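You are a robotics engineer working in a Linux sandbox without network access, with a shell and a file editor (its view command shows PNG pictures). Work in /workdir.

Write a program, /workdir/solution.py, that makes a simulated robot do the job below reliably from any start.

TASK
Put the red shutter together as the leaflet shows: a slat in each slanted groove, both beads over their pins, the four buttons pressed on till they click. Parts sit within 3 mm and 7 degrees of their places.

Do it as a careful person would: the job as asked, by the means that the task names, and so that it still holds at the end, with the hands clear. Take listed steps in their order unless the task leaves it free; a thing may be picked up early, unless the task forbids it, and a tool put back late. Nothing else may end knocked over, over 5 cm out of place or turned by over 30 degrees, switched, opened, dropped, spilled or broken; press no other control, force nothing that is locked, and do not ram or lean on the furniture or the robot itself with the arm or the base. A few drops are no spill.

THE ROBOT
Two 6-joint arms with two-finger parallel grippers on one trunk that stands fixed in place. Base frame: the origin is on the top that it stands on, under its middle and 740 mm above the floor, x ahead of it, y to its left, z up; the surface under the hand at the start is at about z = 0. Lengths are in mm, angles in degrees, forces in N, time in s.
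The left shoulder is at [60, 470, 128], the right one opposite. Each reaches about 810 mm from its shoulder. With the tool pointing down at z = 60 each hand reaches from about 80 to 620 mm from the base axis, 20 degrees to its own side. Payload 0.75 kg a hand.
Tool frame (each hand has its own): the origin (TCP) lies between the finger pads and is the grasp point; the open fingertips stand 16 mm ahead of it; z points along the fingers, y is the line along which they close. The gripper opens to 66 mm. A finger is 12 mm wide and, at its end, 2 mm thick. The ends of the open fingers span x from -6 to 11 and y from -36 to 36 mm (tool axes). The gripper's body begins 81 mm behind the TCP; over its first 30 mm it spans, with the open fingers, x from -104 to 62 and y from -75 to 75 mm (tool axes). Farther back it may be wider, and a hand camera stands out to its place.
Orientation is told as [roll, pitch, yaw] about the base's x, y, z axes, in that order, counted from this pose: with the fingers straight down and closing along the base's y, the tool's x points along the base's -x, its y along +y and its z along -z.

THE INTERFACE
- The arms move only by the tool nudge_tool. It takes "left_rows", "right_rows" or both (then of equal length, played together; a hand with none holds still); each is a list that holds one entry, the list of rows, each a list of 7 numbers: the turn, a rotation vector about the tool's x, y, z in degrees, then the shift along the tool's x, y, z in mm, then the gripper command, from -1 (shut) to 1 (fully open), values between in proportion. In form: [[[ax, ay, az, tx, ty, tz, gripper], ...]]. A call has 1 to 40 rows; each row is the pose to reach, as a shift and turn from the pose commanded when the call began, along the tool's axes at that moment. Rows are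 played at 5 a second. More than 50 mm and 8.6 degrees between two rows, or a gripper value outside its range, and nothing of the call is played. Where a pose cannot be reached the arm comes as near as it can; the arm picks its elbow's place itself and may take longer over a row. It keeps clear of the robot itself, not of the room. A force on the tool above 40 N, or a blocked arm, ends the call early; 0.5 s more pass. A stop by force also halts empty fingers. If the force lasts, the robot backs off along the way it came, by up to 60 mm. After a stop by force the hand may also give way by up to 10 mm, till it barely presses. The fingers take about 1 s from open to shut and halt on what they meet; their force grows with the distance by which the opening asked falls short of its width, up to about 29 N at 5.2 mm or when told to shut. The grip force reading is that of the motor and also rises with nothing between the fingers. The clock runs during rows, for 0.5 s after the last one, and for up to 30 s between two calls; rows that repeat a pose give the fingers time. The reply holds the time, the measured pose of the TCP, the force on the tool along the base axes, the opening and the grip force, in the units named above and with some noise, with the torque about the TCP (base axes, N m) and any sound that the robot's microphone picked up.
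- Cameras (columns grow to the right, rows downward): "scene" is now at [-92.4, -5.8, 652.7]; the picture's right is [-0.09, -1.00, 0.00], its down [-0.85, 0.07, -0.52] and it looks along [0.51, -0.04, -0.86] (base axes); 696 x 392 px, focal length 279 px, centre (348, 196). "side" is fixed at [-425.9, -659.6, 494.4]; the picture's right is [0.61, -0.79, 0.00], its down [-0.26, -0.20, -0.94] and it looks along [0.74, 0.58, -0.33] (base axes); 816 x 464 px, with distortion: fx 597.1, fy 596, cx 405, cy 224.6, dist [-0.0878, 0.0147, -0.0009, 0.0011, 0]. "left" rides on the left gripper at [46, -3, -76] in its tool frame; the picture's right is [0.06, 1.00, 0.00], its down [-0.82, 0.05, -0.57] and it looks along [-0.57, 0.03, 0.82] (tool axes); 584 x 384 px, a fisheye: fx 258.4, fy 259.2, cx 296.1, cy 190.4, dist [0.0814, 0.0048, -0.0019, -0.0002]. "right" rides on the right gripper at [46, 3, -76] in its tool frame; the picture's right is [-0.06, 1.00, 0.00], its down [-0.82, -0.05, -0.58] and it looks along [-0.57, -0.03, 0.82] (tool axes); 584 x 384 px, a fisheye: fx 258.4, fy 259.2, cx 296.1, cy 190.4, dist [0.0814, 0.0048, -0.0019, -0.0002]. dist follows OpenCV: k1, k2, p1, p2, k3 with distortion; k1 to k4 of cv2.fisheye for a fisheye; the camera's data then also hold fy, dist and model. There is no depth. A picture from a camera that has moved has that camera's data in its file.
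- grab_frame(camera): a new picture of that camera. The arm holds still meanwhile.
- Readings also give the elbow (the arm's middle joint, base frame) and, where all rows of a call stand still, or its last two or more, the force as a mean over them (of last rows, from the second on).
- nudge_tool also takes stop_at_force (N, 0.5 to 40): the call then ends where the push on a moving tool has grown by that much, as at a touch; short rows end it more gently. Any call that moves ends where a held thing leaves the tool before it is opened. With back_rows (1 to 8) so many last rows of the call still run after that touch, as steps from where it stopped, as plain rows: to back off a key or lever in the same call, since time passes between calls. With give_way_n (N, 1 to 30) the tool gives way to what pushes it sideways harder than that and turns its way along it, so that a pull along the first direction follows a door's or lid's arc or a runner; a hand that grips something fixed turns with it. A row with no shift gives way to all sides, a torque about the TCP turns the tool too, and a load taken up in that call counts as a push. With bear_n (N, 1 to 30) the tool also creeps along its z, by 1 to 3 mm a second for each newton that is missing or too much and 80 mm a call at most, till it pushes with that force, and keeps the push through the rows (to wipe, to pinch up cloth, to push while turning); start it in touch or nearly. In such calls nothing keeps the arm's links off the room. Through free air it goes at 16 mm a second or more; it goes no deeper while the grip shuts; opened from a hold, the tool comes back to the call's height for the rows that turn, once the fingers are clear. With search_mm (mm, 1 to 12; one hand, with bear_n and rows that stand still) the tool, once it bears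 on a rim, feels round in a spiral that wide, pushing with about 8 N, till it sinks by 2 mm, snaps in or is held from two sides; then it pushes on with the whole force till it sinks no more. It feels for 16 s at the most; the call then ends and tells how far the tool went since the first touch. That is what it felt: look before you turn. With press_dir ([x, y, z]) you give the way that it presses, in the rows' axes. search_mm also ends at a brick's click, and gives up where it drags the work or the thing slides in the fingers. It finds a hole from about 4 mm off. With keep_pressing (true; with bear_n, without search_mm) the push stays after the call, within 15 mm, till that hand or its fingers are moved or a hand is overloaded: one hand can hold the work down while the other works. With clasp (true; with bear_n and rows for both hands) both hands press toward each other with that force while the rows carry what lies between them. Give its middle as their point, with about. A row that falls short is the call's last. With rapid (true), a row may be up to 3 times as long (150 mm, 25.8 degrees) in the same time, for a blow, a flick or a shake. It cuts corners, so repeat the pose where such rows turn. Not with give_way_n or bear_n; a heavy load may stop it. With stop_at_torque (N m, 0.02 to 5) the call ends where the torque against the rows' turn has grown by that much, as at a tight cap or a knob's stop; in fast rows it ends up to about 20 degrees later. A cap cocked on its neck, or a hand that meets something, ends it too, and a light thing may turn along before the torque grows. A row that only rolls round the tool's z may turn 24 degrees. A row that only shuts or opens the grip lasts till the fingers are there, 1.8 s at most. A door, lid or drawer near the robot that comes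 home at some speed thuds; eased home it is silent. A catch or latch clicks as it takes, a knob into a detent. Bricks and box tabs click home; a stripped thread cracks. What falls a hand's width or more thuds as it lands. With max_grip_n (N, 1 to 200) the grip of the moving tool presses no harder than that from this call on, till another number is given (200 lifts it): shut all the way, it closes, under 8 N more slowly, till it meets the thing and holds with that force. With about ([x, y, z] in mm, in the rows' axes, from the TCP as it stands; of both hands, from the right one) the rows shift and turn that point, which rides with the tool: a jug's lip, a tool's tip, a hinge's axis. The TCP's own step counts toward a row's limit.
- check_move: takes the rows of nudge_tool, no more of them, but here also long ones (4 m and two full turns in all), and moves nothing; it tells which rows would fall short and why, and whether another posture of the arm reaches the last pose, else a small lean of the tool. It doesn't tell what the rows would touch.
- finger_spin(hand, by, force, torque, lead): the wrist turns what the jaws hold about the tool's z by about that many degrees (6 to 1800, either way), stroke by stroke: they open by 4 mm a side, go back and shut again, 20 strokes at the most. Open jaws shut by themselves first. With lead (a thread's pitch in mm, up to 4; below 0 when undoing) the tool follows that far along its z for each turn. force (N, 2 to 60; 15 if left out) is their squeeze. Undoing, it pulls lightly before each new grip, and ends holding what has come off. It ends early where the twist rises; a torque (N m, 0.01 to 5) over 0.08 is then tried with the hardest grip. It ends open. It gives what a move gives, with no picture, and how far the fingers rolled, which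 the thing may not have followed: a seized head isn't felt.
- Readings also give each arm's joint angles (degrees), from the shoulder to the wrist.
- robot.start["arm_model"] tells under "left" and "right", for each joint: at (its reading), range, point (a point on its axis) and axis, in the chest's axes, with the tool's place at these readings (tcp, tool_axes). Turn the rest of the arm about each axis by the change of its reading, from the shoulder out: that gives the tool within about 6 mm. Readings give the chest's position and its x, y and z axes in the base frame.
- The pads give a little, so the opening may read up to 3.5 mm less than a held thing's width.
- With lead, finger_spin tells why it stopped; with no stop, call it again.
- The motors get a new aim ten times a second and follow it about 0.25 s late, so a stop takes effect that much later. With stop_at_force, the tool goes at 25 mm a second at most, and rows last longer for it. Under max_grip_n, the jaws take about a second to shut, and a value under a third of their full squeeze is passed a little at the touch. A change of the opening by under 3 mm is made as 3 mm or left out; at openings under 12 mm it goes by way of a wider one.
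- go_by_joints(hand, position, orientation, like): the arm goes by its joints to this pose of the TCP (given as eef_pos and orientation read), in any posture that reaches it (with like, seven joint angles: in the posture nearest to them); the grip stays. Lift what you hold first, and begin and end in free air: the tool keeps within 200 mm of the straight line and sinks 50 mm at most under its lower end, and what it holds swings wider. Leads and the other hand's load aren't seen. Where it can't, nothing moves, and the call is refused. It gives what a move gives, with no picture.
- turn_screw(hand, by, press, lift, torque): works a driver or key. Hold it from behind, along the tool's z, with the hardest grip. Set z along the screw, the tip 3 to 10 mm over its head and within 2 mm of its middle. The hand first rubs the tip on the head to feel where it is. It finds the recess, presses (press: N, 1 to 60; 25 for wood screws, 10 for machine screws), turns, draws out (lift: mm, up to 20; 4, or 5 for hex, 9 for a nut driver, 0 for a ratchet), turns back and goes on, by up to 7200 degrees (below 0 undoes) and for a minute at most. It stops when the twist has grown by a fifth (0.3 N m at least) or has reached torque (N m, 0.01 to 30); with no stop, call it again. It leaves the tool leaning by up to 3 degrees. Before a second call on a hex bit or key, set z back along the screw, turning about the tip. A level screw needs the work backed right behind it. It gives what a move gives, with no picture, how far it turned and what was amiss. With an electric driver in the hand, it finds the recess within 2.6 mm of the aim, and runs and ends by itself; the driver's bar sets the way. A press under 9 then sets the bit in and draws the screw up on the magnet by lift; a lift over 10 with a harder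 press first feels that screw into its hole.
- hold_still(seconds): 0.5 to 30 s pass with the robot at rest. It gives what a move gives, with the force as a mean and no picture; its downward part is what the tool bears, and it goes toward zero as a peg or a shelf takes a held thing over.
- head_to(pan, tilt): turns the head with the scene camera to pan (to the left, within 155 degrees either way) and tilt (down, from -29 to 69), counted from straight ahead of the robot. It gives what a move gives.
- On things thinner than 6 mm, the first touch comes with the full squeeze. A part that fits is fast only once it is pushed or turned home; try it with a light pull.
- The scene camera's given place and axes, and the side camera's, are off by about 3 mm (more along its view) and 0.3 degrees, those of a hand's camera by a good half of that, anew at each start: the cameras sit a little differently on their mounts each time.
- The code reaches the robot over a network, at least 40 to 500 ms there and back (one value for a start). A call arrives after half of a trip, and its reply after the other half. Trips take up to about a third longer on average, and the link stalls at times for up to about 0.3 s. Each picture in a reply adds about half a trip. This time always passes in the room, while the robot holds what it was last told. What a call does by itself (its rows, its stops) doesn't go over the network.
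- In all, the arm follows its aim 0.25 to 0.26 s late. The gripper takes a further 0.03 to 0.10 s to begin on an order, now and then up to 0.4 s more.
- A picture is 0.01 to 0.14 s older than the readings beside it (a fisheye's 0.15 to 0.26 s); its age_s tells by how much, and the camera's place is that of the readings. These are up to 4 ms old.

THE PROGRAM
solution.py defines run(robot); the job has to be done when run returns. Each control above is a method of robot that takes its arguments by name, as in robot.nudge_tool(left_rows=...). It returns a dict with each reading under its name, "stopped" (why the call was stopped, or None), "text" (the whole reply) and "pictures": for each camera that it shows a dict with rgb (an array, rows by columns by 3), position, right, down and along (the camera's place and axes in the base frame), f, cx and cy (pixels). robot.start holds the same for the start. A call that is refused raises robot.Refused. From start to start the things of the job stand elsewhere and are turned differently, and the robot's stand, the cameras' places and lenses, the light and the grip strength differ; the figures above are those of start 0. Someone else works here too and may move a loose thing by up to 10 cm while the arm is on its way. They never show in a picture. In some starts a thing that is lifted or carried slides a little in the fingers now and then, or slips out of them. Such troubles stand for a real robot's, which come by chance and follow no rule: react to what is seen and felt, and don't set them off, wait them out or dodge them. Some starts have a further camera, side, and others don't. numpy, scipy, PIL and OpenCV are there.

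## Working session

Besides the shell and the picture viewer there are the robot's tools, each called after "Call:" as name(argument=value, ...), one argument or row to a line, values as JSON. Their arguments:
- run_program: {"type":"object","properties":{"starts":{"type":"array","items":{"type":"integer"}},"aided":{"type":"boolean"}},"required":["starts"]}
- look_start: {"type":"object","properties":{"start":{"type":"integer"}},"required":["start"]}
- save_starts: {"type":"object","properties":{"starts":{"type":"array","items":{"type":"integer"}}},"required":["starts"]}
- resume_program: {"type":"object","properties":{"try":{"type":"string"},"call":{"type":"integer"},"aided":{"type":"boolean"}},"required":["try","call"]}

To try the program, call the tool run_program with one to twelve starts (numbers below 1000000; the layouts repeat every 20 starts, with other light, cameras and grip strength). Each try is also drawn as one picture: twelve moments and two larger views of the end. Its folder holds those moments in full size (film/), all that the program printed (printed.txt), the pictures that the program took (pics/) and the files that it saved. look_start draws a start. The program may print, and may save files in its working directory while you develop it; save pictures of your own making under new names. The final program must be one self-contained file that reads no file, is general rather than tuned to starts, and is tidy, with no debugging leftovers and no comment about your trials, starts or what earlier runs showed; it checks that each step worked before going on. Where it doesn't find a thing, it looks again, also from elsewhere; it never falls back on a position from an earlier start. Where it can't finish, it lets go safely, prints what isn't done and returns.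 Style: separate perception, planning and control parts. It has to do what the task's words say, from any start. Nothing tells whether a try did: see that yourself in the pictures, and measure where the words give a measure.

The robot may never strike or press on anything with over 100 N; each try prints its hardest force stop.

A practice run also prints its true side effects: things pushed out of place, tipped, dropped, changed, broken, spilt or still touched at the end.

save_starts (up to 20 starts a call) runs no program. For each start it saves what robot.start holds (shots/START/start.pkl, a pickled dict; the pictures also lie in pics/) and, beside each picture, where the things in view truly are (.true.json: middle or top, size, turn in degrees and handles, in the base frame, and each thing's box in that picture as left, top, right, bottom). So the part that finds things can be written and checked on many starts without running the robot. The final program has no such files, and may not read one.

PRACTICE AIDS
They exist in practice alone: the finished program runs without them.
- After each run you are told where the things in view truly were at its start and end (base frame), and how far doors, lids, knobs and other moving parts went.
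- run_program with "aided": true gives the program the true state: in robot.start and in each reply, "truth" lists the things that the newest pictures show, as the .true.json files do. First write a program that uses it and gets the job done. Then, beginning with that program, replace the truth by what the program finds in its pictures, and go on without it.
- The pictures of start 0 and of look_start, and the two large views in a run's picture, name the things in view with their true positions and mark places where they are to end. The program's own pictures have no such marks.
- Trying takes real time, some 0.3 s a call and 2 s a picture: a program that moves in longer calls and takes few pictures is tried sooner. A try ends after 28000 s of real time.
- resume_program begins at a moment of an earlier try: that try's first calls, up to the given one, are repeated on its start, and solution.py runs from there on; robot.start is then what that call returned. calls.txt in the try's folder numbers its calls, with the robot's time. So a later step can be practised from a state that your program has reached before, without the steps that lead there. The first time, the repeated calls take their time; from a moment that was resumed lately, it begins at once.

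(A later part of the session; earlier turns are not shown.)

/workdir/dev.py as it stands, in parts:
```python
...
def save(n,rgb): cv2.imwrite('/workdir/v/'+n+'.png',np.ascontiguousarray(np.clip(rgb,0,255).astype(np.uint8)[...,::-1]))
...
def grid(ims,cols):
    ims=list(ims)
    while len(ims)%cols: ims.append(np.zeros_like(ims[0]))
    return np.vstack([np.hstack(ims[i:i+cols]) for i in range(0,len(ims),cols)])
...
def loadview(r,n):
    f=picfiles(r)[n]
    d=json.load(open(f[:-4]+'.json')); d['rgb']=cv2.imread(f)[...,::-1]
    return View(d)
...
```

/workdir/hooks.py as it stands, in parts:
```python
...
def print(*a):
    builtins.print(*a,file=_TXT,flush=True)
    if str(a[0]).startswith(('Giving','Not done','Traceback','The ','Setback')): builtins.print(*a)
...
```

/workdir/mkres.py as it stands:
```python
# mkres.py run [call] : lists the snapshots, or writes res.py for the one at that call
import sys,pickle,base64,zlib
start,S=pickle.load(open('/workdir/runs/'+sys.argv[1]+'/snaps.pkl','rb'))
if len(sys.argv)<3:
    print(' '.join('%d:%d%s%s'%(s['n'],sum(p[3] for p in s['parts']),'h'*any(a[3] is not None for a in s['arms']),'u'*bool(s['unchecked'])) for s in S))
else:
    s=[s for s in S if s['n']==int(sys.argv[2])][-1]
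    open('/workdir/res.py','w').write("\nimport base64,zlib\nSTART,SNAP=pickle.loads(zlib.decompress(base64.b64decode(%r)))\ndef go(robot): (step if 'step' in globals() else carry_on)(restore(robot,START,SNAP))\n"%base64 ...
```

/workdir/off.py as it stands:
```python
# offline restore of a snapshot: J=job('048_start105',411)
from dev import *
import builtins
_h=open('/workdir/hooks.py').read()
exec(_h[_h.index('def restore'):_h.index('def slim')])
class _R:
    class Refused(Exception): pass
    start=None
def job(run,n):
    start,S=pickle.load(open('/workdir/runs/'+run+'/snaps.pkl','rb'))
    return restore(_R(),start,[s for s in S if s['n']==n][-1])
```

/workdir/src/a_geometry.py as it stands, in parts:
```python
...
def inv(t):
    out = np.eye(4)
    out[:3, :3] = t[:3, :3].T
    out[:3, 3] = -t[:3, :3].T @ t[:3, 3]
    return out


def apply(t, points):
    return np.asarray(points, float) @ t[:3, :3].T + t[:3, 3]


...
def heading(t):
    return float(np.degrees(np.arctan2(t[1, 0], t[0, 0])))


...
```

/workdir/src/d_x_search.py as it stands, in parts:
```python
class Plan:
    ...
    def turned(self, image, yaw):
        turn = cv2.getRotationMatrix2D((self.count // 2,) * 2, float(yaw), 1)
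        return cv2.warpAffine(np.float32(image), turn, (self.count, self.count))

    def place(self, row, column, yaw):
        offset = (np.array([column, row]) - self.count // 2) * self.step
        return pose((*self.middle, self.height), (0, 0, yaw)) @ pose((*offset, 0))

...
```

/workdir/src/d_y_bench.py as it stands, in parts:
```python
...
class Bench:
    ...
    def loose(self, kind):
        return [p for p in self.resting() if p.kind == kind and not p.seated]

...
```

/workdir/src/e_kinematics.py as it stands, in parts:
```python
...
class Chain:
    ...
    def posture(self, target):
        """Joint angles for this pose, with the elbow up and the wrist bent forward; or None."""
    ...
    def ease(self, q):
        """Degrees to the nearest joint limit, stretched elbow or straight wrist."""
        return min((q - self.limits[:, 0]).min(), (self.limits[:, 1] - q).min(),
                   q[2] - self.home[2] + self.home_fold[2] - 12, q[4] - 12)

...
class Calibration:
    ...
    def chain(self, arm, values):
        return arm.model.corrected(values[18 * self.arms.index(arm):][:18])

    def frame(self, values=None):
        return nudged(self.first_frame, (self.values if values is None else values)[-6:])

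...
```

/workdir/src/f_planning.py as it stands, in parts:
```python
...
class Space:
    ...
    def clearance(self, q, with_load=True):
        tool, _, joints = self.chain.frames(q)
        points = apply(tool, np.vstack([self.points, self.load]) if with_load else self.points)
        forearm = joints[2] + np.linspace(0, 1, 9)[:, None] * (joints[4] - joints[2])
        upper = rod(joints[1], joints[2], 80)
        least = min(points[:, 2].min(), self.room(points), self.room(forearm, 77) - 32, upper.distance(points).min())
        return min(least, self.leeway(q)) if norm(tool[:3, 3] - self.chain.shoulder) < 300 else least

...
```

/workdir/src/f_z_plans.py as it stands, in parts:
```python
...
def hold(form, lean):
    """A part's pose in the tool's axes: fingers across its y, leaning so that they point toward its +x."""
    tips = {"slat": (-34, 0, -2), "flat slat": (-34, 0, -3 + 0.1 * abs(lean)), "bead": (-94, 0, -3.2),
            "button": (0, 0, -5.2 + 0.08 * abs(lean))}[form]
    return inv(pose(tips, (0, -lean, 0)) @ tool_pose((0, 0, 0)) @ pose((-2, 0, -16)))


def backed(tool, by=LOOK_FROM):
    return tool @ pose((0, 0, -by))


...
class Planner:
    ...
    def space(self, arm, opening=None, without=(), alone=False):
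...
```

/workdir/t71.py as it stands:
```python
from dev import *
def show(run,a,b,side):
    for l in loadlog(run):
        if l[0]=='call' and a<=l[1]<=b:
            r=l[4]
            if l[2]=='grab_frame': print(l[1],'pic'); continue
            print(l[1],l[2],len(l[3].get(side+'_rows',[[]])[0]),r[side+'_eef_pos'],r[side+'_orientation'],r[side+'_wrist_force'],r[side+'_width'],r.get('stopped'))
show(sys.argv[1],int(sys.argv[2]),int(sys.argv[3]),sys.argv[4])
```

Call:
run_program(
  starts=[112,113,114,115,116,117,118,119,120,121,122,123],
)

```text
start 112: the program ran to its end; ended at 1528 s after 568 calls; force stops 0; side effects: none; picture: runs/051_start112/film.png
truly, at the start (base frame, mm): shutter slat middle [283.0, 305.0, 24.0], turned -106.0 degrees; shutter slat middle [288.0, 272.0, 24.0], turned -90.0 degrees; shutter slat middle [292.0, 238.0, 24.0], turned -106.0 degrees; shutter slat middle [297.0, 204.0, 24.0], turned -90.0 degrees; shutter slat middle [301.0, 170.0, 24.0], turned -90.0 degrees; shutter slat middle [353.0, -362.0, 24.0], turned -63.0 degrees; shutter slat middle [374.0, -388.0, 24.0], turned -63.0 degrees; shutter slat middle [395.0, -415.0, 24.0], turned -63.0 degrees; shutter slat middle [416.0, -442.0, 24.0], turned -63.0 degrees; cover bead middle [205.0, -125.0, 17.0], turned -92.0 degrees; cover bead middle [254.0, -127.0, 17.0], turned -92.0 degrees; wooden button middle [461.0, 287.0, 8.0], turned -34.0 degrees; wooden button middle [263.0, 403.0, 8.0], turned 146.0 degrees; wooden button middle [192.0, -338.0, 8.0], turned -102.0 degrees; wooden button middle [119.0, -261.0, 8.0], turned -2.0 degrees; red shutter frame middle [390.0, -80.0, 40.0], turned -90.0 degrees
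truly, at the end (base frame, mm): shutter slat middle [390.0, -55.0, 32.0], turned -90.0 degrees; shutter slat middle [391.0, 77.0, 32.0], turned -90.0 degrees; shutter slat middle [390.0, 43.0, 32.0], turned -90.0 degrees; shutter slat middle [390.0, 10.0, 32.0], turned -90.0 degrees; shutter slat middle [390.0, -23.0, 32.0], turned -90.0 degrees; shutter slat middle [390.0, -154.0, 32.0], turned 90.0 degrees; shutter slat middle [390.0, -121.0, 32.0], turned 90.0 degrees; shutter slat middle [391.0, -187.0, 32.0], turned 90.0 degrees; shutter slat middle [390.0, -89.0, 32.0], turned 90.0 degrees; cover bead middle [304.0, -78.0, 56.0], turned -90.0 degrees; cover bead middle [476.0, -79.0, 56.0], turned -90.0 degrees; wooden button middle [476.0, 51.0, 68.0], turned -54.0 degrees; wooden button middle [304.0, -209.0, 68.0], turned 11.0 degrees; wooden button middle [304.0, 51.0, 68.0], turned 39.0 degrees; wooden button middle [476.0, -209.0, 68.0], turned -41.0 degrees; slat comb middle [385.0, -402.0, 9.0], turned -52.0 degrees
Setback: a slat is not in the fingers.
Setback: a bead missed its seat.
Setback: a bead missed its seat.
Setback: a bead missed its seat.
Setback: a bead is not in the fingers.
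Setback: a bead missed its seat.
Setback: a bead missed its seat.
Setback: a button is not where it was.
Setback: a button is not where it was.
Setback: a button is not where it was.

start 113: the program ran to its end; ended at 1158 s after 464 calls; force stops 0; side effects: none; picture: runs/051_start113/film.png
truly, at the start (base frame, mm): shutter slat middle [316.0, 356.0, 24.0], turned -90.0 degrees; shutter slat middle [314.0, 322.0, 24.0], turned -90.0 degrees; shutter slat middle [312.0, 288.0, 24.0], turned -90.0 degrees; shutter slat middle [310.0, 255.0, 24.0], turned -90.0 degrees; shutter slat middle [308.0, 221.0, 24.0], turned -90.0 degrees; shutter slat middle [466.0, -320.0, 24.0], turned -90.0 degrees; shutter slat middle [463.0, -354.0, 24.0], turned -90.0 degrees; shutter slat middle [461.0, -388.0, 24.0], turned -90.0 degrees; shutter slat middle [458.0, -422.0, 24.0], turned -90.0 degrees; cover bead middle [187.0, -88.0, 17.0], turned -97.0 degrees; cover bead middle [236.0, -94.0, 17.0], turned -97.0 degrees; wooden button middle [186.0, 282.0, 8.0], turned 161.0 degrees; wooden button middle [291.0, 452.0, 8.0], turned -151.0 degrees; wooden button middle [253.0, -312.0, 8.0], turned -169.0 degrees; wooden button middle [115.0, -365.0, 8.0], turned 146.0 degrees; red shutter frame middle [390.0, -30.0, 40.0], turned -90.0 degrees
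truly, at the end (base frame, mm): shutter slat middle [389.0, -5.0, 32.0], turned -90.0 degrees; shutter slat middle [389.0, 28.0, 32.0], turned -90.0 degrees; shutter slat middle [389.0, 61.0, 32.0], turned -90.0 degrees; shutter slat middle [389.0, 94.0, 32.0], turned -90.0 degrees; shutter slat middle [389.0, 127.0, 32.0], turned -90.0 degrees; shutter slat middle [390.0, -38.0, 32.0], turned 90.0 degrees; shutter slat middle [390.0, -71.0, 32.0], turned 90.0 degrees; shutter slat middle [390.0, -104.0, 32.0], turned 90.0 degrees; shutter slat middle [390.0, -137.0, 32.0], turned 90.0 degrees; cover bead middle [303.0, -29.0, 56.0], turned -90.0 degrees; cover bead middle [475.0, -28.0, 56.0], turned -90.0 degrees; wooden button middle [475.0, 101.0, 68.0], turned -180.0 degrees; wooden button middle [303.0, 101.0, 68.0], turned 144.0 degrees; wooden button middle [476.0, -159.0, 68.0], turned -163.0 degrees; wooden button middle [304.0, -159.0, 68.0], turned 125.0 degrees; slat comb middle [312.0, 288.0, 9.0], turned -94.0 degrees

start 114: the program ran to its end; ended at 1051 s after 449 calls; force stops 0; side effects: none; picture: runs/051_start114/film.png
truly, at the start (base frame, mm): shutter slat middle [270.0, 445.0, 24.0], turned -90.0 degrees; shutter slat middle [267.0, 411.0, 24.0], turned -90.0 degrees; shutter slat middle [264.0, 377.0, 24.0], turned -90.0 degrees; shutter slat middle [261.0, 343.0, 24.0], turned -90.0 degrees; shutter slat middle [258.0, 309.0, 24.0], turned -90.0 degrees; shutter slat middle [381.0, -246.0, 24.0], turned -90.0 degrees; shutter slat middle [378.0, -280.0, 24.0], turned -90.0 degrees; shutter slat middle [374.0, -314.0, 24.0], turned -90.0 degrees; shutter slat middle [370.0, -348.0, 24.0], turned -90.0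 degrees; cover bead middle [190.0, 82.0, 17.0], turned -94.0 degrees; cover bead middle [239.0, 78.0, 17.0], turned -94.0 degrees; wooden button middle [431.0, 422.0, 8.0], turned 52.0 degrees; wooden button middle [102.0, 230.0, 8.0], turned -30.0 degrees; wooden button middle [258.0, -399.0, 8.0], turned 2.0 degrees; wooden button middle [250.0, -177.0, 8.0], turned 177.0 degrees; slat comb middle [376.0, -297.0, 9.0], turned -96.0 degrees
truly, at the end (base frame, mm): shutter slat middle [389.0, 142.0, 32.0], turned 90.0 degrees; shutter slat middle [389.0, 43.0, 32.0], turned -90.0 degrees; shutter slat middle [390.0, 109.0, 32.0], turned -90.0 degrees; shutter slat middle [390.0, 175.0, 32.0], turned 90.0 degrees; shutter slat middle [390.0, 76.0, 32.0], turned -90.0 degrees; shutter slat middle [389.0, 10.0, 32.0], turned 90.0 degrees; shutter slat middle [389.0, -23.0, 32.0], turned 90.0 degrees; shutter slat middle [390.0, -56.0, 32.0], turned 90.0 degrees; shutter slat middle [389.0, -89.0, 32.0], turned 90.0 degrees; cover bead middle [475.0, 20.0, 56.0], turned -90.0 degrees; cover bead middle [303.0, 19.0, 56.0], turned -90.0 degrees; wooden button middle [304.0, 150.0, 68.0], turned -7.0 degrees; wooden button middle [476.0, 149.0, 68.0], turned 14.0 degrees; wooden button middle [475.0, -111.0, 68.0], turned -3.0 degrees; wooden button middle [303.0, -110.0, 68.0], turned -161.0 degrees; slat comb middle [264.0, 375.0, 9.0], turned -95.0 degrees

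start 115: the program ran to its end; ended at 997 s after 458 calls; force stops 0; side effects: none; picture: runs/051_start115/film.png
truly, at the start (base frame, mm): shutter slat middle [302.0, 304.0, 24.0], turned -90.0 degrees; shutter slat middle [299.0, 270.0, 24.0], turned -90.0 degrees; shutter slat middle [296.0, 236.0, 24.0], turned -90.0 degrees; shutter slat middle [293.0, 202.0, 24.0], turned -90.0 degrees; shutter slat middle [290.0, 168.0, 24.0], turned -90.0 degrees; shutter slat middle [428.0, -365.0, 24.0], turned 0.0 degrees; shutter slat middle [430.0, -399.0, 24.0], turned 0.0 degrees; shutter slat middle [433.0, -433.0, 24.0], turned 0.0 degrees; shutter slat middle [436.0, -467.0, 24.0], turned 0.0 degrees; cover bead middle [158.0, -99.0, 17.0], turned -95.0 degrees; cover bead middle [206.0, -103.0, 17.0], turned -95.0 degrees; wooden button middle [330.0, 393.0, 8.0], turned -113.0 degrees; wooden button middle [243.0, 411.0, 8.0], turned 36.0 degrees; wooden button middle [254.0, -540.0, 8.0], turned 108.0 degrees; wooden button middle [271.0, -334.0, 8.0], turned 141.0 degrees; red shutter frame middle [390.0, -80.0, 40.0], turned -90.0 degrees
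truly, at the end (base frame, mm): shutter slat middle [390.0, -56.0, 32.0], turned -90.0 degrees; shutter slat middle [390.0, -23.0, 32.0], turned -90.0 degrees; shutter slat middle [391.0, 10.0, 32.0], turned -90.0 degrees; shutter slat middle [390.0, 43.0, 32.0], turned -90.0 degrees; shutter slat middle [391.0, 76.0, 32.0], turned -90.0 degrees; shutter slat middle [390.0, -89.0, 32.0], turned 90.0 degrees; shutter slat middle [390.0, -122.0, 32.0], turned 90.0 degrees; shutter slat middle [389.0, -155.0, 32.0], turned 90.0 degrees; shutter slat middle [389.0, -188.0, 32.0], turned 90.0 degrees; cover bead middle [476.0, -80.0, 56.0], turned -90.0 degrees; cover bead middle [304.0, -78.0, 56.0], turned -90.0 degrees; wooden button middle [477.0, 50.0, 68.0], turned -173.0 degrees; wooden button middle [305.0, 51.0, 68.0], turned 3.0 degrees; wooden button middle [303.0, -209.0, 68.0], turned 161.0 degrees; wooden button middle [475.0, -210.0, 68.0], turned 150.0 degrees; slat comb middle [432.0, -415.0, 9.0], turned -85.0 degrees
Setback: a slat missed its seat.

start 116: the program ran to its end; ended at 1353 s after 565 calls; force stops 0; side effects: none; picture: runs/051_start116/film.png
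truly, at the start (base frame, mm): shutter slat middle [451.0, 407.0, 24.0], turned -90.0 degrees; shutter slat middle [450.0, 374.0, 24.0], turned -90.0 degrees; shutter slat middle [450.0, 340.0, 24.0], turned -90.0 degrees; shutter slat middle [449.0, 306.0, 24.0], turned -90.0 degrees; shutter slat middle [449.0, 272.0, 24.0], turned -90.0 degrees; shutter slat middle [356.0, -237.0, 24.0], turned -90.0 degrees; shutter slat middle [353.0, -271.0, 24.0], turned -90.0 degrees; shutter slat middle [351.0, -305.0, 24.0], turned -90.0 degrees; shutter slat middle [348.0, -339.0, 24.0], turned -90.0 degrees; cover bead middle [156.0, -26.0, 17.0], turned -85.0 degrees; cover bead middle [205.0, -22.0, 17.0], turned -85.0 degrees; wooden button middle [140.0, 206.0, 8.0], turned -92.0 degrees; wooden button middle [264.0, 454.0, 8.0], turned -168.0 degrees; wooden button middle [460.0, -400.0, 8.0], turned -31.0 degrees; wooden button middle [125.0, -303.0, 8.0], turned 171.0 degrees; red shutter frame middle [390.0, 20.0, 40.0], turned -90.0 degrees
truly, at the end (base frame, mm): shutter slat middle [390.0, 45.0, 32.0], turned -90.0 degrees; shutter slat middle [390.0, 111.0, 32.0], turned -90.0 degrees; shutter slat middle [390.0, 144.0, 32.0], turned 90.0 degrees; shutter slat middle [390.0, 177.0, 32.0], turned 90.0 degrees; shutter slat middle [390.0, 78.0, 32.0], turned -90.0 degrees; shutter slat middle [390.0, 12.0, 32.0], turned 90.0 degrees; shutter slat middle [390.0, -21.0, 32.0], turned 90.0 degrees; shutter slat middle [390.0, -54.0, 32.0], turned 90.0 degrees; shutter slat middle [390.0, -87.0, 32.0], turned 90.0 degrees; cover bead middle [477.0, 21.0, 56.0], turned -90.0 degrees; cover bead middle [304.0, 21.0, 56.0], turned -90.0 degrees; wooden button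 middle [304.0, 151.0, 68.0], turned -72.0 degrees; wooden button middle [476.0, 151.0, 68.0], turned 158.0 degrees; wooden button middle [304.0, -109.0, 68.0], turned 31.0 degrees; wooden button middle [476.0, -109.0, 68.0], turned 150.0 degrees; slat comb middle [352.0, -287.0, 9.0], turned -94.0 degrees
Setback: a slat had to be pushed home.
Setback: a slat is not seen to sit well in the fingers.
Setback: a slat missed its seat.
Setback: a slat missed its seat.
Setback: a slat missed its seat.
Setback: a slat missed its seat.
Setback: a slat missed its seat.

start 117: the program ran to its end; ended at 1021 s after 470 calls; force stops 0; side effects: none; picture: runs/051_start117/film.png
truly, at the start (base frame, mm): shutter slat middle [464.0, 342.0, 24.0], turned 0.0 degrees; shutter slat middle [470.0, 309.0, 24.0], turned 0.0 degrees; shutter slat middle [476.0, 275.0, 24.0], turned 0.0 degrees; shutter slat middle [482.0, 242.0, 24.0], turned 0.0 degrees; shutter slat middle [489.0, 208.0, 24.0], turned 0.0 degrees; shutter slat middle [465.0, -379.0, 24.0], turned 0.0 degrees; shutter slat middle [446.0, -407.0, 24.0], turned 0.0 degrees; shutter slat middle [426.0, -435.0, 24.0], turned 0.0 degrees; shutter slat middle [407.0, -463.0, 24.0], turned 0.0 degrees; cover bead middle [169.0, -105.0, 17.0], turned -91.0 degrees; cover bead middle [218.0, -106.0, 17.0], turned -91.0 degrees; wooden button middle [249.0, 100.0, 8.0], turned -165.0 degrees; wooden button middle [283.0, 404.0, 8.0], turned 144.0 degrees; wooden button middle [192.0, -313.0, 8.0], turned -161.0 degrees; wooden button middle [248.0, -401.0, 8.0], turned 91.0 degrees; red shutter frame middle [390.0, -80.0, 40.0], turned -90.0 degrees
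truly, at the end (base frame, mm): shutter slat middle [390.0, -56.0, 32.0], turned -90.0 degrees; shutter slat middle [390.0, 10.0, 32.0], turned -90.0 degrees; shutter slat middle [390.0, -23.0, 32.0], turned -90.0 degrees; shutter slat middle [390.0, 76.0, 32.0], turned -90.0 degrees; shutter slat middle [390.0, 43.0, 32.0], turned -90.0 degrees; shutter slat middle [389.0, -89.0, 32.0], turned 90.0 degrees; shutter slat middle [389.0, -122.0, 32.0], turned 90.0 degrees; shutter slat middle [389.0, -155.0, 32.0], turned 90.0 degrees; shutter slat middle [389.0, -188.0, 32.0], turned 90.0 degrees; cover bead middle [475.0, -79.0, 56.0], turned -90.0 degrees; cover bead middle [303.0, -79.0, 56.0], turned -90.0 degrees; wooden button middle [476.0, 50.0, 68.0], turned -161.0 degrees; wooden button middle [304.0, 51.0, 68.0], turned 102.0 degrees; wooden button middle [303.0, -209.0, 68.0], turned 174.0 degrees; wooden button middle [475.0, -210.0, 68.0], turned 109.0 degrees; slat comb middle [436.0, -421.0, 9.0], turned -125.0 degrees
Setback: a button was not gripped.

start 118: the program ran to its end; ended at 1202 s after 466 calls; force stops 0; side effects: none; picture: runs/051_start118/film.png
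truly, at the start (base frame, mm): shutter slat middle [381.0, 301.0, 24.0], turned -90.0 degrees; shutter slat middle [375.0, 268.0, 24.0], turned -90.0 degrees; shutter slat middle [370.0, 234.0, 24.0], turned -90.0 degrees; shutter slat middle [364.0, 201.0, 24.0], turned -90.0 degrees; shutter slat middle [358.0, 167.0, 24.0], turned -90.0 degrees; shutter slat middle [490.0, -355.0, 24.0], turned -90.0 degrees; shutter slat middle [492.0, -389.0, 24.0], turned -90.0 degrees; shutter slat middle [494.0, -423.0, 24.0], turned -90.0 degrees; shutter slat middle [496.0, -457.0, 24.0], turned -90.0 degrees; cover bead middle [205.0, -110.0, 17.0], turned -92.0 degrees; cover bead middle [254.0, -111.0, 17.0], turned -92.0 degrees; wooden button middle [152.0, 160.0, 8.0], turned -87.0 degrees; wooden button middle [191.0, 388.0, 8.0], turned 74.0 degrees; wooden button middle [291.0, -430.0, 8.0], turned -86.0 degrees; wooden button middle [247.0, -470.0, 8.0], turned 137.0 degrees; red shutter frame middle [390.0, -80.0, 40.0], turned -90.0 degrees
truly, at the end (base frame, mm): shutter slat middle [390.0, -23.0, 32.0], turned -90.0 degrees; shutter slat middle [390.0, -56.0, 32.0], turned -90.0 degrees; shutter slat middle [390.0, 76.0, 32.0], turned -90.0 degrees; shutter slat middle [390.0, 42.0, 32.0], turned -90.0 degrees; shutter slat middle [390.0, 10.0, 32.0], turned -90.0 degrees; shutter slat middle [390.0, -89.0, 32.0], turned 90.0 degrees; shutter slat middle [390.0, -122.0, 32.0], turned 90.0 degrees; shutter slat middle [390.0, -188.0, 32.0], turned 90.0 degrees; shutter slat middle [390.0, -155.0, 32.0], turned 90.0 degrees; cover bead middle [304.0, -79.0, 56.0], turned -90.0 degrees; cover bead middle [476.0, -80.0, 56.0], turned -90.0 degrees;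 wooden button middle [476.0, -210.0, 68.0], turned -125.0 degrees; wooden button middle [476.0, 50.0, 68.0], turned -57.0 degrees; wooden button middle [304.0, 50.0, 68.0], turned -60.0 degrees; wooden button middle [304.0, -210.0, 68.0], turned -178.0 degrees; slat comb middle [493.0, -405.0, 9.0], turned -87.0 degrees
Setback: a button is not where it was.
Setback: a button is not where it was.

start 119: the program ran to its end; ended at 1155 s after 517 calls; force stops 0; side effects: none; picture: runs/051_start119/film.png
truly, at the start (base frame, mm): shutter slat middle [309.0, 403.0, 24.0], turned -127.0 degrees; shutter slat middle [328.0, 376.0, 24.0], turned -127.0 degrees; shutter slat middle [348.0, 348.0, 24.0], turned -127.0 degrees; shutter slat middle [368.0, 320.0, 24.0], turned -127.0 degrees; shutter slat middle [388.0, 292.0, 24.0], turned -127.0 degrees; shutter slat middle [239.0, -266.0, 24.0], turned -90.0 degrees; shutter slat middle [250.0, -298.0, 24.0], turned -90.0 degrees; shutter slat middle [260.0, -330.0, 24.0], turned -90.0 degrees; shutter slat middle [271.0, -363.0, 24.0], turned -90.0 degrees; cover bead middle [190.0, -22.0, 17.0], turned -91.0 degrees; cover bead middle [239.0, -22.0, 17.0], turned -91.0 degrees; wooden button middle [78.0, 219.0, 8.0], turned 90.0 degrees; wooden button middle [190.0, 254.0, 8.0], turned 77.0 degrees; wooden button middle [88.0, -90.0, 8.0], turned -64.0 degrees; wooden button middle [440.0, -281.0, 8.0], turned 27.0 degrees; slat comb middle [348.0, 348.0, 9.0], turned -55.0 degrees
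truly, at the end (base frame, mm): shutter slat middle [390.0, 44.0, 32.0], turned -90.0 degrees; shutter slat middle [391.0, 77.0, 32.0], turned -90.0 degrees; shutter slat middle [391.0, 110.0, 32.0], turned -90.0 degrees; shutter slat middle [390.0, 143.0, 32.0], turned 90.0 degrees; shutter slat middle [391.0, 176.0, 32.0], turned 90.0 degrees; shutter slat middle [391.0, -22.0, 32.0], turned 90.0 degrees; shutter slat middle [391.0, 11.0, 32.0], turned 90.0 degrees; shutter slat middle [391.0, -55.0, 32.0], turned 90.0 degrees; shutter slat middle [390.0, -88.0, 32.0], turned 90.0 degrees; cover bead middle [477.0, 20.0, 56.0], turned -90.0 degrees; cover bead middle [304.0, 20.0, 56.0], turned -90.0 degrees; wooden button middle [305.0, 150.0, 68.0], turned 100.0 degrees; wooden button middle [477.0, 150.0, 68.0], turned 97.0 degrees; wooden button middle [305.0, -110.0, 68.0], turned -109.0 degrees; wooden button middle [477.0, -110.0, 68.0], turned 47.0 degrees; slat comb middle [348.0, 348.0, 9.0], turned -55.0 degrees
Setback: a slat is not in the fingers.
Setback: a slat missed its seat.
Setback: a slat missed its seat.
Setback: a button missed its seat.
Setback: a button is not where it was.

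start 120: the program ran to its end; ended at 1441 s after 427 calls; force stops 5, the hardest at 56 N; side effects: none; picture: runs/051_start120/film.png
truly, at the start (base frame, mm): shutter slat middle [424.0, 436.0, 24.0], turned -90.0 degrees; shutter slat middle [417.0, 403.0, 24.0], turned -90.0 degrees; shutter slat middle [409.0, 370.0, 24.0], turned -90.0 degrees; shutter slat middle [402.0, 337.0, 24.0], turned -90.0 degrees; shutter slat middle [394.0, 303.0, 24.0], turned -90.0 degrees; shutter slat middle [385.0, -241.0, 24.0], turned -90.0 degrees; shutter slat middle [397.0, -273.0, 24.0], turned -90.0 degrees; shutter slat middle [409.0, -304.0, 24.0], turned -90.0 degrees; shutter slat middle [421.0, -336.0, 24.0], turned -90.0 degrees; cover bead middle [194.0, 43.0, 17.0], turned -90.0 degrees; cover bead middle [243.0, 43.0, 17.0], turned -90.0 degrees; wooden button middle [138.0, 19.0, 8.0], turned -72.0 degrees; wooden button middle [197.0, 277.0, 8.0], turned 110.0 degrees; wooden button middle [83.0, -58.0, 8.0], turned -146.0 degrees; wooden button middle [138.0, -336.0, 8.0], turned -172.0 degrees; red shutter frame middle [390.0, 20.0, 40.0], turned -90.0 degrees
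truly, at the end (base frame, mm): 
Setback: a slat is not in the fingers.
Setback: a slat is not in the fingers.
Setback: a slat was not gripped.
Setback: a slat missed its seat.
Setback: a slat missed its seat.
Setback: a slat is out of reach.
Setback: a slat was not gripped.
Setback: a slat is out of reach.
Setback: a slat was not gripped.
Setback: a slat is out of reach.
Setback: a slat was not gripped.
Setback: a slat is out of reach.
Setback: a slat was not gripped.
Setback: a slat is out of reach.
Setback: a slat was not gripped.
Giving up: too much went wrong.
Not done: 1 of 9 slats are not in place.
Not done: 2 of 2 beads are not in place.
Not done: 4 of 4 buttons are not in place.

start 121: the program ran to its end; ended at 1106 s after 486 calls; force stops 0; side effects: none; picture: runs/051_start121/film.png
truly, at the start (base frame, mm): shutter slat middle [350.0, 309.0, 24.0], turned -90.0 degrees; shutter slat middle [361.0, 277.0, 24.0], turned -90.0 degrees; shutter slat middle [372.0, 245.0, 24.0], turned -90.0 degrees; shutter slat middle [383.0, 213.0, 24.0], turned -90.0 degrees; shutter slat middle [395.0, 181.0, 24.0], turned -90.0 degrees; shutter slat middle [334.0, -348.0, 24.0], turned -90.0 degrees; shutter slat middle [330.0, -382.0, 24.0], turned -90.0 degrees; shutter slat middle [327.0, -416.0, 24.0], turned -90.0 degrees; shutter slat middle [324.0, -450.0, 24.0], turned -90.0 degrees; cover bead middle [204.0, -100.0, 17.0], turned -92.0 degrees; cover bead middle [253.0, -101.0, 17.0], turned -92.0 degrees; wooden button middle [188.0, 369.0, 8.0], turned 33.0 degrees; wooden button middle [98.0, -47.0, 8.0], turned -123.0 degrees; wooden button middle [71.0, -303.0, 8.0], turned 179.0 degrees; wooden button middle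 [191.0, -504.0, 8.0], turned -10.0 degrees; bead rest middle [229.0, -101.0, 6.0], turned -92.0 degrees
truly, at the end (base frame, mm): shutter slat middle [389.0, -56.0, 32.0], turned -90.0 degrees; shutter slat middle [389.0, 76.0, 32.0], turned -90.0 degrees; shutter slat middle [389.0, 43.0, 32.0], turned -90.0 degrees; shutter slat middle [390.0, 10.0, 32.0], turned -90.0 degrees; shutter slat middle [389.0, -23.0, 32.0], turned -90.0 degrees; shutter slat middle [390.0, -89.0, 32.0], turned 90.0 degrees; shutter slat middle [390.0, -122.0, 32.0], turned 90.0 degrees; shutter slat middle [389.0, -155.0, 32.0], turned 90.0 degrees; shutter slat middle [390.0, -188.0, 32.0], turned 90.0 degrees; cover bead middle [303.0, -80.0, 56.0], turned -90.0 degrees; cover bead middle [476.0, -79.0, 56.0], turned -90.0 degrees; wooden button middle [475.0, 51.0, 68.0], turned -141.0 degrees; wooden button middle [303.0, 50.0, 68.0], turned -127.0 degrees; wooden button middle [476.0, -209.0, 68.0], turned 119.0 degrees; wooden button middle [304.0, -210.0, 68.0], turned 50.0 degrees; slat comb middle [329.0, -399.0, 9.0], turned -96.0 degrees
Setback: a slat is not seen to sit well in the fingers.

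start 122: the program ran to its end; ended at 1247 s after 512 calls; force stops 0; side effects: none; picture: runs/051_start122/film.png
truly, at the start (base frame, mm): shutter slat middle [339.0, 373.0, 24.0], turned -90.0 degrees; shutter slat middle [335.0, 339.0, 24.0], turned -90.0 degrees; shutter slat middle [330.0, 305.0, 24.0], turned -90.0 degrees; shutter slat middle [326.0, 272.0, 24.0], turned -90.0 degrees; shutter slat middle [322.0, 238.0, 24.0], turned -90.0 degrees; shutter slat middle [240.0, -283.0, 24.0], turned -90.0 degrees; shutter slat middle [243.0, -317.0, 24.0], turned -90.0 degrees; shutter slat middle [246.0, -351.0, 24.0], turned -90.0 degrees; shutter slat middle [248.0, -385.0, 24.0], turned -90.0 degrees; cover bead middle [121.0, -34.0, 17.0], turned -81.0 degrees; cover bead middle [169.0, -26.0, 17.0], turned -81.0 degrees; wooden button middle [349.0, 457.0, 8.0], turned -69.0 degrees; wooden button middle [123.0, 290.0, 8.0], turned -115.0 degrees; wooden button middle [213.0, -436.0, 8.0], turned 131.0 degrees; wooden button middle [17.0, -168.0, 8.0], turned 37.0 degrees; red shutter frame middle [340.0, -30.0, 40.0], turned -90.0 degrees
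truly, at the end (base frame, mm): shutter slat middle [340.0, -6.0, 32.0], turned -90.0 degrees; shutter slat middle [340.0, 27.0, 32.0], turned -90.0 degrees; shutter slat middle [339.0, 126.0, 32.0], turned -90.0 degrees; shutter slat middle [341.0, 93.0, 32.0], turned -90.0 degrees; shutter slat middle [341.0, 60.0, 32.0], turned -90.0 degrees; shutter slat middle [340.0, -39.0, 32.0], turned 90.0 degrees; shutter slat middle [340.0, -72.0, 32.0], turned 90.0 degrees; shutter slat middle [340.0, -105.0, 32.0], turned 90.0 degrees; shutter slat middle [340.0, -138.0, 32.0], turned 90.0 degrees; cover bead middle [254.0, -30.0, 56.0], turned -90.0 degrees; cover bead middle [426.0, -30.0, 56.0], turned -90.0 degrees; wooden button middle [254.0, 101.0, 68.0], turned -129.0 degrees; wooden button middle [426.0, 101.0, 68.0], turned -102.0 degrees; wooden button middle [254.0, -159.0, 68.0], turned 171.0 degrees; wooden button middle [426.0, -159.0, 68.0], turned -24.0 degrees; slat comb middle [244.0, -334.0, 9.0], turned -85.0 degrees
Setback: a slat missed its seat.
Setback: a slat missed its seat.
Setback: a button missed its seat.

start 123: the program ran to its end; ended at 1180 s after 463 calls; force stops 0; side effects: none; picture: runs/051_start123/film.png
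truly, at the start (base frame, mm): shutter slat middle [363.0, 351.0, 24.0], turned -90.0 degrees; shutter slat middle [373.0, 318.0, 24.0], turned -90.0 degrees; shutter slat middle [383.0, 285.0, 24.0], turned -90.0 degrees; shutter slat middle [392.0, 253.0, 24.0], turned -90.0 degrees; shutter slat middle [402.0, 220.0, 24.0], turned -90.0 degrees; shutter slat middle [379.0, -362.0, 24.0], turned -90.0 degrees; shutter slat middle [364.0, -393.0, 24.0], turned -90.0 degrees; shutter slat middle [348.0, -423.0, 24.0], turned -90.0 degrees; shutter slat middle [333.0, -453.0, 24.0], turned -90.0 degrees; cover bead middle [179.0, -95.0, 17.0], turned -92.0 degrees; cover bead middle [228.0, -97.0, 17.0], turned -92.0 degrees; wooden button middle [185.0, 156.0, 8.0], turned 116.0 degrees; wooden button middle [121.0, 32.0, 8.0], turned 6.0 degrees; wooden button middle [183.0, -450.0, 8.0], turned 130.0 degrees; wooden button middle [115.0, -169.0, 8.0], turned -137.0 degrees; red shutter frame middle [390.0, -80.0, 40.0], turned -90.0 degrees
truly, at the end (base frame, mm): shutter slat middle [390.0, -55.0, 32.0], turned -90.0 degrees; shutter slat middle [390.0, -22.0, 32.0], turned -90.0 degrees; shutter slat middle [390.0, 44.0, 32.0], turned -90.0 degrees; shutter slat middle [390.0, 11.0, 32.0], turned -90.0 degrees; shutter slat middle [390.0, 77.0, 32.0], turned -90.0 degrees; shutter slat middle [390.0, -88.0, 32.0], turned 90.0 degrees; shutter slat middle [389.0, -121.0, 32.0], turned 90.0 degrees; shutter slat middle [390.0, -154.0, 32.0], turned 90.0 degrees; shutter slat middle [390.0, -187.0, 32.0], turned 90.0 degrees; cover bead middle [475.0, -79.0, 56.0], turned -90.0 degrees; cover bead middle [303.0, -79.0, 56.0], turned -90.0 degrees; wooden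 button middle [304.0, 51.0, 68.0], turned 101.0 degrees; wooden button middle [476.0, 51.0, 68.0], turned 44.0 degrees; wooden button middle [303.0, -209.0, 68.0], turned 169.0 degrees; wooden button middle [475.0, -209.0, 68.0], turned -169.0 degrees; slat comb middle [356.0, -407.0, 9.0], turned -117.0 degrees
```

```bash
cd /workdir
grep -v "stage\|last\|above\|stand d\|held d\|seated" runs/051_start120/log.txt | cut -c1-170 | head -90; python3 mkres.py 051_start120
```

```text
c32 p12 look slat [ 408. -301.   24.] lacking 5
c35 p13 look slat [394. 340.  24.] lacking 0
c37 p14 look bead [190.  45.  16.] lacking 0
c39 p15 look button [136.  20.   8.] lacking 1
c42 p16 look button [ 140. -336.    8.] lacking 0
c42 p16 TAKE slat [ 420. -333.   24.] -> [   0. -108.   32.] right 0 t=124
  [49] nudge_tool stopped in row 9 (right hand): the held thing left the tool; the commanded pose is now the measured one 
Setback: a slat is not in the fingers.
c52 p18 look slat flat slat [ 399. -172.    0.] lacking 1
c56 p20 look slat [ -46. -554.   24.] lacking 1
c58 p21 look slat [ 197. -577.   24.] lacking 1
c60 p22 look slat [ 405. -272.   24.] lacking 1
c62 p23 look flat slat [ -38. -590.    4.] lacking 1
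c64 p24 look flat slat [ -43. -541.   46.] lacking 1
c66 p25 look flat slat [ 220. -582.   24.] lacking 1
c68 p26 look flat slat [ 446. -177.    4.] lacking 0
c68 p26 TAKE flat slat [ 402. -268.   46.] -> [   0. -108.   32.] right 0 t=374
c74 p27  PASS
   p28 offered [-1.6 -2.3 -1.8  1.4 -0.4  2.7] 44/0.61/0.00 80/0.86/0.86 82/0.87/0.89
c82 p28  PASS
   p29 offered [-1.9 -0.9 -3.   0.   0.2 -0.4] 102/1.00
c107 p34 TAKE slat [ 415. -283.   25.] -> [  0. -76.  32.] right 0 t=495
c128 p40 TAKE slat [ 402. -252.   24.] -> [  0. -43.  32.] right 0 t=539
c149 p46 TAKE slat [ 387. -221.   23.] -> [  0. -10.  32.] right 0 t=586
c173 p52 TAKE slat [410. 406.  24.] -> [ 0. 23. 32.] left 0 t=637
c180 p53  PASS
   p54 offered [ 0.5 -1.  -0.6  0.   0.1 -0.1] 101/0.99
c207 p59 TAKE slat [388. 306.  25.] -> [ 0. 56. 32.] left 0 t=724
c214 p60  PASS
  [215] nudge_tool stopped in row 11 (left hand): the held thing left the tool; the commanded pose is now the measured one 
Setback: a slat is not in the fingers.
c218 p61 look slat flat slat [358. 180.   0.] lacking 1
c222 p63 look slat [285. 241.  24.] lacking 1
c225 p64 look slat [ -48. -554.   24.] lacking 1
c227 p65 look slat [ 201. -572.   24.] lacking 1
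c229 p66 look flat slat [ -38. -590.    4.] lacking 1
c232 p67 look flat slat [306. 258.   4.] lacking 0
c232 p67 TAKE flat slat [307. 256.   3.] -> [ 0. 56. 32.] left 20 t=905
  [236] nudge_tool stopped in row 9 (left hand): the force on the tool passed its limit at 55 N (the readings are from after the stop); the commanded pose is now the mea 
Setback: a slat was not gripped.
c242 p69 look slat flat slat [307. 256.   0.] lacking 0
c242 p69 TAKE slat [395. 339.  24.] -> [ 0. 56. 32.] left 0 t=927
c248 p70  PASS
   p71 offered [-0.7 -1.   0.   0.   0.  -0.1] 102/1.00
   MISS
Setback: a slat missed its seat.
   MISS
Setback: a slat missed its seat.
c284 p77  PASS
   p78 offered [-1.2  0.2 -0.6 -0.   0.1  0. ] 99/0.98
c292 p78  PASS
   p79 offered [-0.7 -0.1 -0.5  0.   0.  -0.1] 102/1.00
c316 p84 TAKE slat [417. 439.  23.] -> [ 0. 90. 32.] left 0 t=1124
c323 p85  PASS
   p86 offered [-0.4 -0.9 -3.   0.   0.2 -0.1] 102/1.00
c347 p91 TAKE slat [402. 373.  24.] -> [  0. 122.  32.] left 0 t=1203
Setback: a slat is out of reach.
c374 p98 look slat flat slat [307. 256.   0.] lacking 0
c374 p98 TAKE flat slat [307. 255.   3.] -> [  0. 156.  32.] left 20 t=1258
Setback: a slat was not gripped.
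c383 p100 look slat flat slat [307. 257.   0.] lacking 0
Setback: a slat is out of reach.
c385 p101 look slat flat slat [307. 253.   0.] lacking 0
c385 p101 TAKE flat slat [307. 253.   3.] -> [  0. 156.  32.] left 20 t=1294
  [389] nudge_tool stopped in row 12 (left hand): the force on the tool passed its limit at 52 N (the readings are from after the stop); the commanded pose is now the me 
Setback: a slat was not gripped.
c395 p103 look slat flat slat [307. 253.   0.] lacking 0
Setback: a slat is out of reach.
c396 p104 look slat flat slat [307. 253.   0.] lacking 0
c396 p104 TAKE flat slat [307. 253.   3.] -> [  0. 156.  32.] left 20 t=1331
  [400] nudge_tool stopped in row 8 (left hand): the force on the tool passed its limit at 56 N (the readings are from after the stop); the commanded pose is now the mea 
Setback: a slat was not gripped.
c406 p106 look slat flat slat [308. 253.   0.] lacking 0
Setback: a slat is out of reach.
c407 p107 look slat flat slat [307. 253.   0.] lacking 0
c407 p107 TAKE flat slat [307. 254.   3.] -> [  0. 156.  32.] left 20 t=1366
  [411] nudge_tool stopped in row 8 (left hand): the force on the tool passed its limit at 56 N (the readings are from after the stop); the commanded pose is now the mea 
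Setback: a slat was not gripped.
c417 p109 look slat flat slat [308. 253.   0.] lacking 0
Setback: a slat is out of reach.
c418 p110 look slat flat slat [307. 253.   0.] lacking 0
c418 p110 TAKE flat slat [306. 254.   3.] -> [  0. 156.  32.] left 20 t=1410
  [422] nudge_tool stopped in row 9 (left hand): the force on the tool passed its limit at 52 N (the readings are from after the stop); the commanded pose is now the mea 
Setback: a slat was not gripped.
Giving up: too much went wrong.
Not done: 1 of 9 slats are not in place.
Not done: 2 of 2 beads are not in place.
Not done: 4 of 4 buttons are not in place.
END real 1819 cpu 537
42:0 48:0h 49:0 68:0 74:0h 82:0h 91:0h 104:1u 107:1 113:1h 126:2u 128:2 134:2h 147:3u 149:3 155:3h 171:4u 173:4 180:4h 188:4h 205:5u 207:5 214:5h 215:5 232:5 239:5 242:5 248:5h 256:5h 270:5h 284:5h 292:5h 300:5h 314:6u 316:6 323:6h 331:6h 345:7u 347:7 354:7h 370:8u 372:8 372:8 374:8 381:8 383:8 383:8 385:8 392:8 395:8 395:8 396:8 403:8 406:8 406:8 407:8 414:8 417:8 417:8 418:8
```

View /workdir/runs/051_start120/film.png

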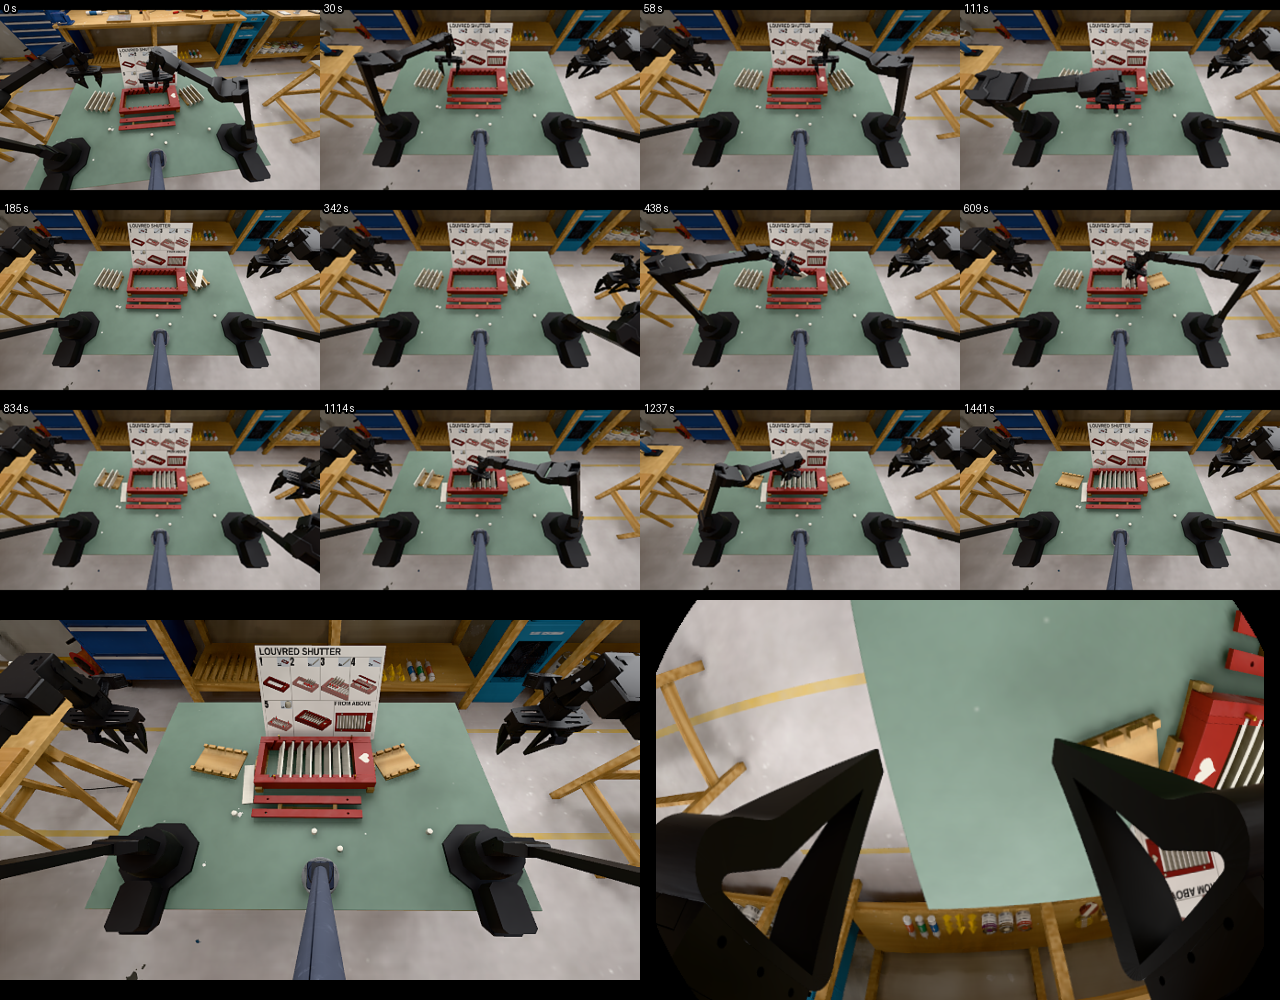

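```bash
cd /workdir && python3 t71.py 051_start120 233 239 left | cut -c1-150; python3 t71.py 051_start120 375 381 left | cut -c1-150; python3 t71.py 051_start120 397 402 left | cut -c1-150; cat > t72.py <<'EOF'
from dev import *
save('a',grid([loadview('051_start120',n).rgb.clip(0,255).astype(np.uint8) for n in (67,68,99,100)],2))
EOF
python3 t72.py; cat > t76.py <<'EOF'
from off import *
for n in (232,374):
    J=job('051_start120',n); B=J.bench; P=J.planner
    part=[p for p in B.loose('slat') if p.form=='flat slat'][0]; print(n,part.place[:3,3],heading(part.place),'frame',B.frame[:3,3],heading(B.frame),'in frame',apply(inv(B.frame),part.place[:3,3]))
    for arm in J.arms:
        sp=P.space(arm,46,[part],alone=True)
        for lean in (0,20,-20,35,-35):
            for spin in (0,180):
                tool=part.place@turned((0,0,spin))@inv(hold('flat slat',lean)); q=arm.chain.posture(tool)
                if q is None or arm.chain.ease(q)<6: continue
                print('  ',arm.side,lean,spin,tool[:3,3].round(),'c %.1f back %.1f'%(sp.clearance(q,False),sp.clearance(arm.chain.posture(backed(tool)),False)))
EOF
python3 t76.py
```

```text
233 nudge_tool 8 [253.9, 236.3, 66.9] [-1.7, -20.8, 4.8] [0.3, -0.2, 3.3] 46.0 None
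234 pic
235 nudge_tool 7 [262.3, 237.3, 44.0] [-1.7, -20.9, 4.4] [-0.2, -0.7, 4.1] 46.0 None
236 nudge_tool 11 [267.6, 237.3, 31.0] [-1.9, -21.4, 4.0] [-3.0, 4.3, 3.3] 45.2 stopped in row 9 (left hand): the force on the tool passed its limit a
237 nudge_tool 2 [267.6, 236.4, 31.0] [-2.2, -21.5, 4.1] [0.9, -1.5, 0.6] 0.0 None
238 nudge_tool 2 [267.4, 237.3, 31.2] [-1.9, -21.5, 4.1] [-1.4, 2.0, 3.6] 45.6 None
239 nudge_tool 9 [250.2, 237.4, 77.5] [-2.0, -21.2, 4.4] [0.8, -0.5, -4.4] 46.4 None
375 nudge_tool 8 [253.6, 238.0, 65.0] [-1.6, -20.7, 4.9] [-0.4, 0.0, 3.6] 45.6 None
376 pic
377 nudge_tool 7 [262.2, 239.3, 42.2] [-1.5, -20.7, 4.5] [-1.3, 0.1, 2.3] 45.6 None
378 nudge_tool 11 [267.4, 238.6, 25.4] [-2.0, -21.0, 4.1] [-17.7, 12.6, 33.1] 42.9 None
379 nudge_tool 2 [268.3, 238.9, 25.9] [-2.0, -21.2, 4.2] [-0.1, 0.5, 1.2] 0.0 None
380 nudge_tool 2 [267.9, 239.4, 26.4] [-1.9, -21.2, 4.5] [-2.5, 2.8, 7.0] 45.2 None
381 nudge_tool 9 [247.2, 235.3, 83.9] [-2.7, -21.6, 4.1] [1.3, -0.6, -5.0] 46.4 None
397 nudge_tool 8 [253.0, 235.1, 64.7] [-1.4, -21.1, 5.8] [0.4, -0.2, 3.4] 46.0 None
398 pic
399 nudge_tool 7 [262.9, 236.1, 41.7] [-1.5, -20.8, 5.6] [0.2, 0.1, 3.7] 46.0 None
400 nudge_tool 11 [265.3, 235.7, 34.0] [-1.8, -21.4, 5.6] [-2.6, 3.6, 2.9] 45.2 stopped in row 8 (left hand): the force on the tool passed its limit a
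401 nudge_tool 2 [265.2, 235.8, 34.0] [-1.8, -21.4, 5.6] [1.5, -3.9, -1.1] 0.0 None
402 nudge_tool 2 [265.1, 235.9, 34.0] [-1.9, -21.4, 5.7] [2.2, -2.9, -1.5] 45.6 None
232 [306.55 255.78   3.46] 5.651400928901876 frame [386.58  23.57   0.12] 0.49624456594153976 in frame [-78.01 232.89   3.36]
   left 0 0 [275. 253.  16.] c -8.6 back 5.8
   left 0 180 [338. 259.  16.] c -6.3 back 9.3
   left 20 0 [269. 252.  18.] c -0.9 back 21.4
   left 20 180 [344. 259.  18.] c -6.2 back 10.3
   left -20 0 [280. 253.  17.] c -9.5 back 5.2
   left -20 180 [333. 258.  17.] c -9.5 back 5.9
   left 35 0 [265. 252.  18.] c -3.8 back 21.0
   left 35 180 [348. 260.  18.] c -7.3 back 7.1
   left -35 0 [283. 253.  16.] c -9.1 back 2.6
   left -35 180 [330. 258.  16.] c -12.9 back 0.4
374 [306.5  255.45   3.46] 5.617112462695981 frame [386.21  23.06  -0.03] 0.48043081250816944 in frame [-77.75 233.06   3.51]
   left 0 0 [275. 252.  16.] c -8.4 back 5.9
   left 0 180 [338. 259.  16.] c -6.1 back 9.5
   left 20 0 [269. 252.  18.] c -0.7 back 21.2
   left 20 180 [344. 259.  18.] c -6.3 back 10.5
   left -20 0 [280. 253.  17.] c -9.4 back 5.4
   left -20 180 [333. 258.  17.] c -9.2 back 6.1
   left 35 0 [265. 251.  18.] c -3.8 back 20.9
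   left 35 180 [348. 260.  18.] c -7.2 back 7.3
   left -35 0 [283. 253.  16.] c -9.2 back 2.8
   left -35 180 [330. 258.  16.] c -12.7 back 0.5
```

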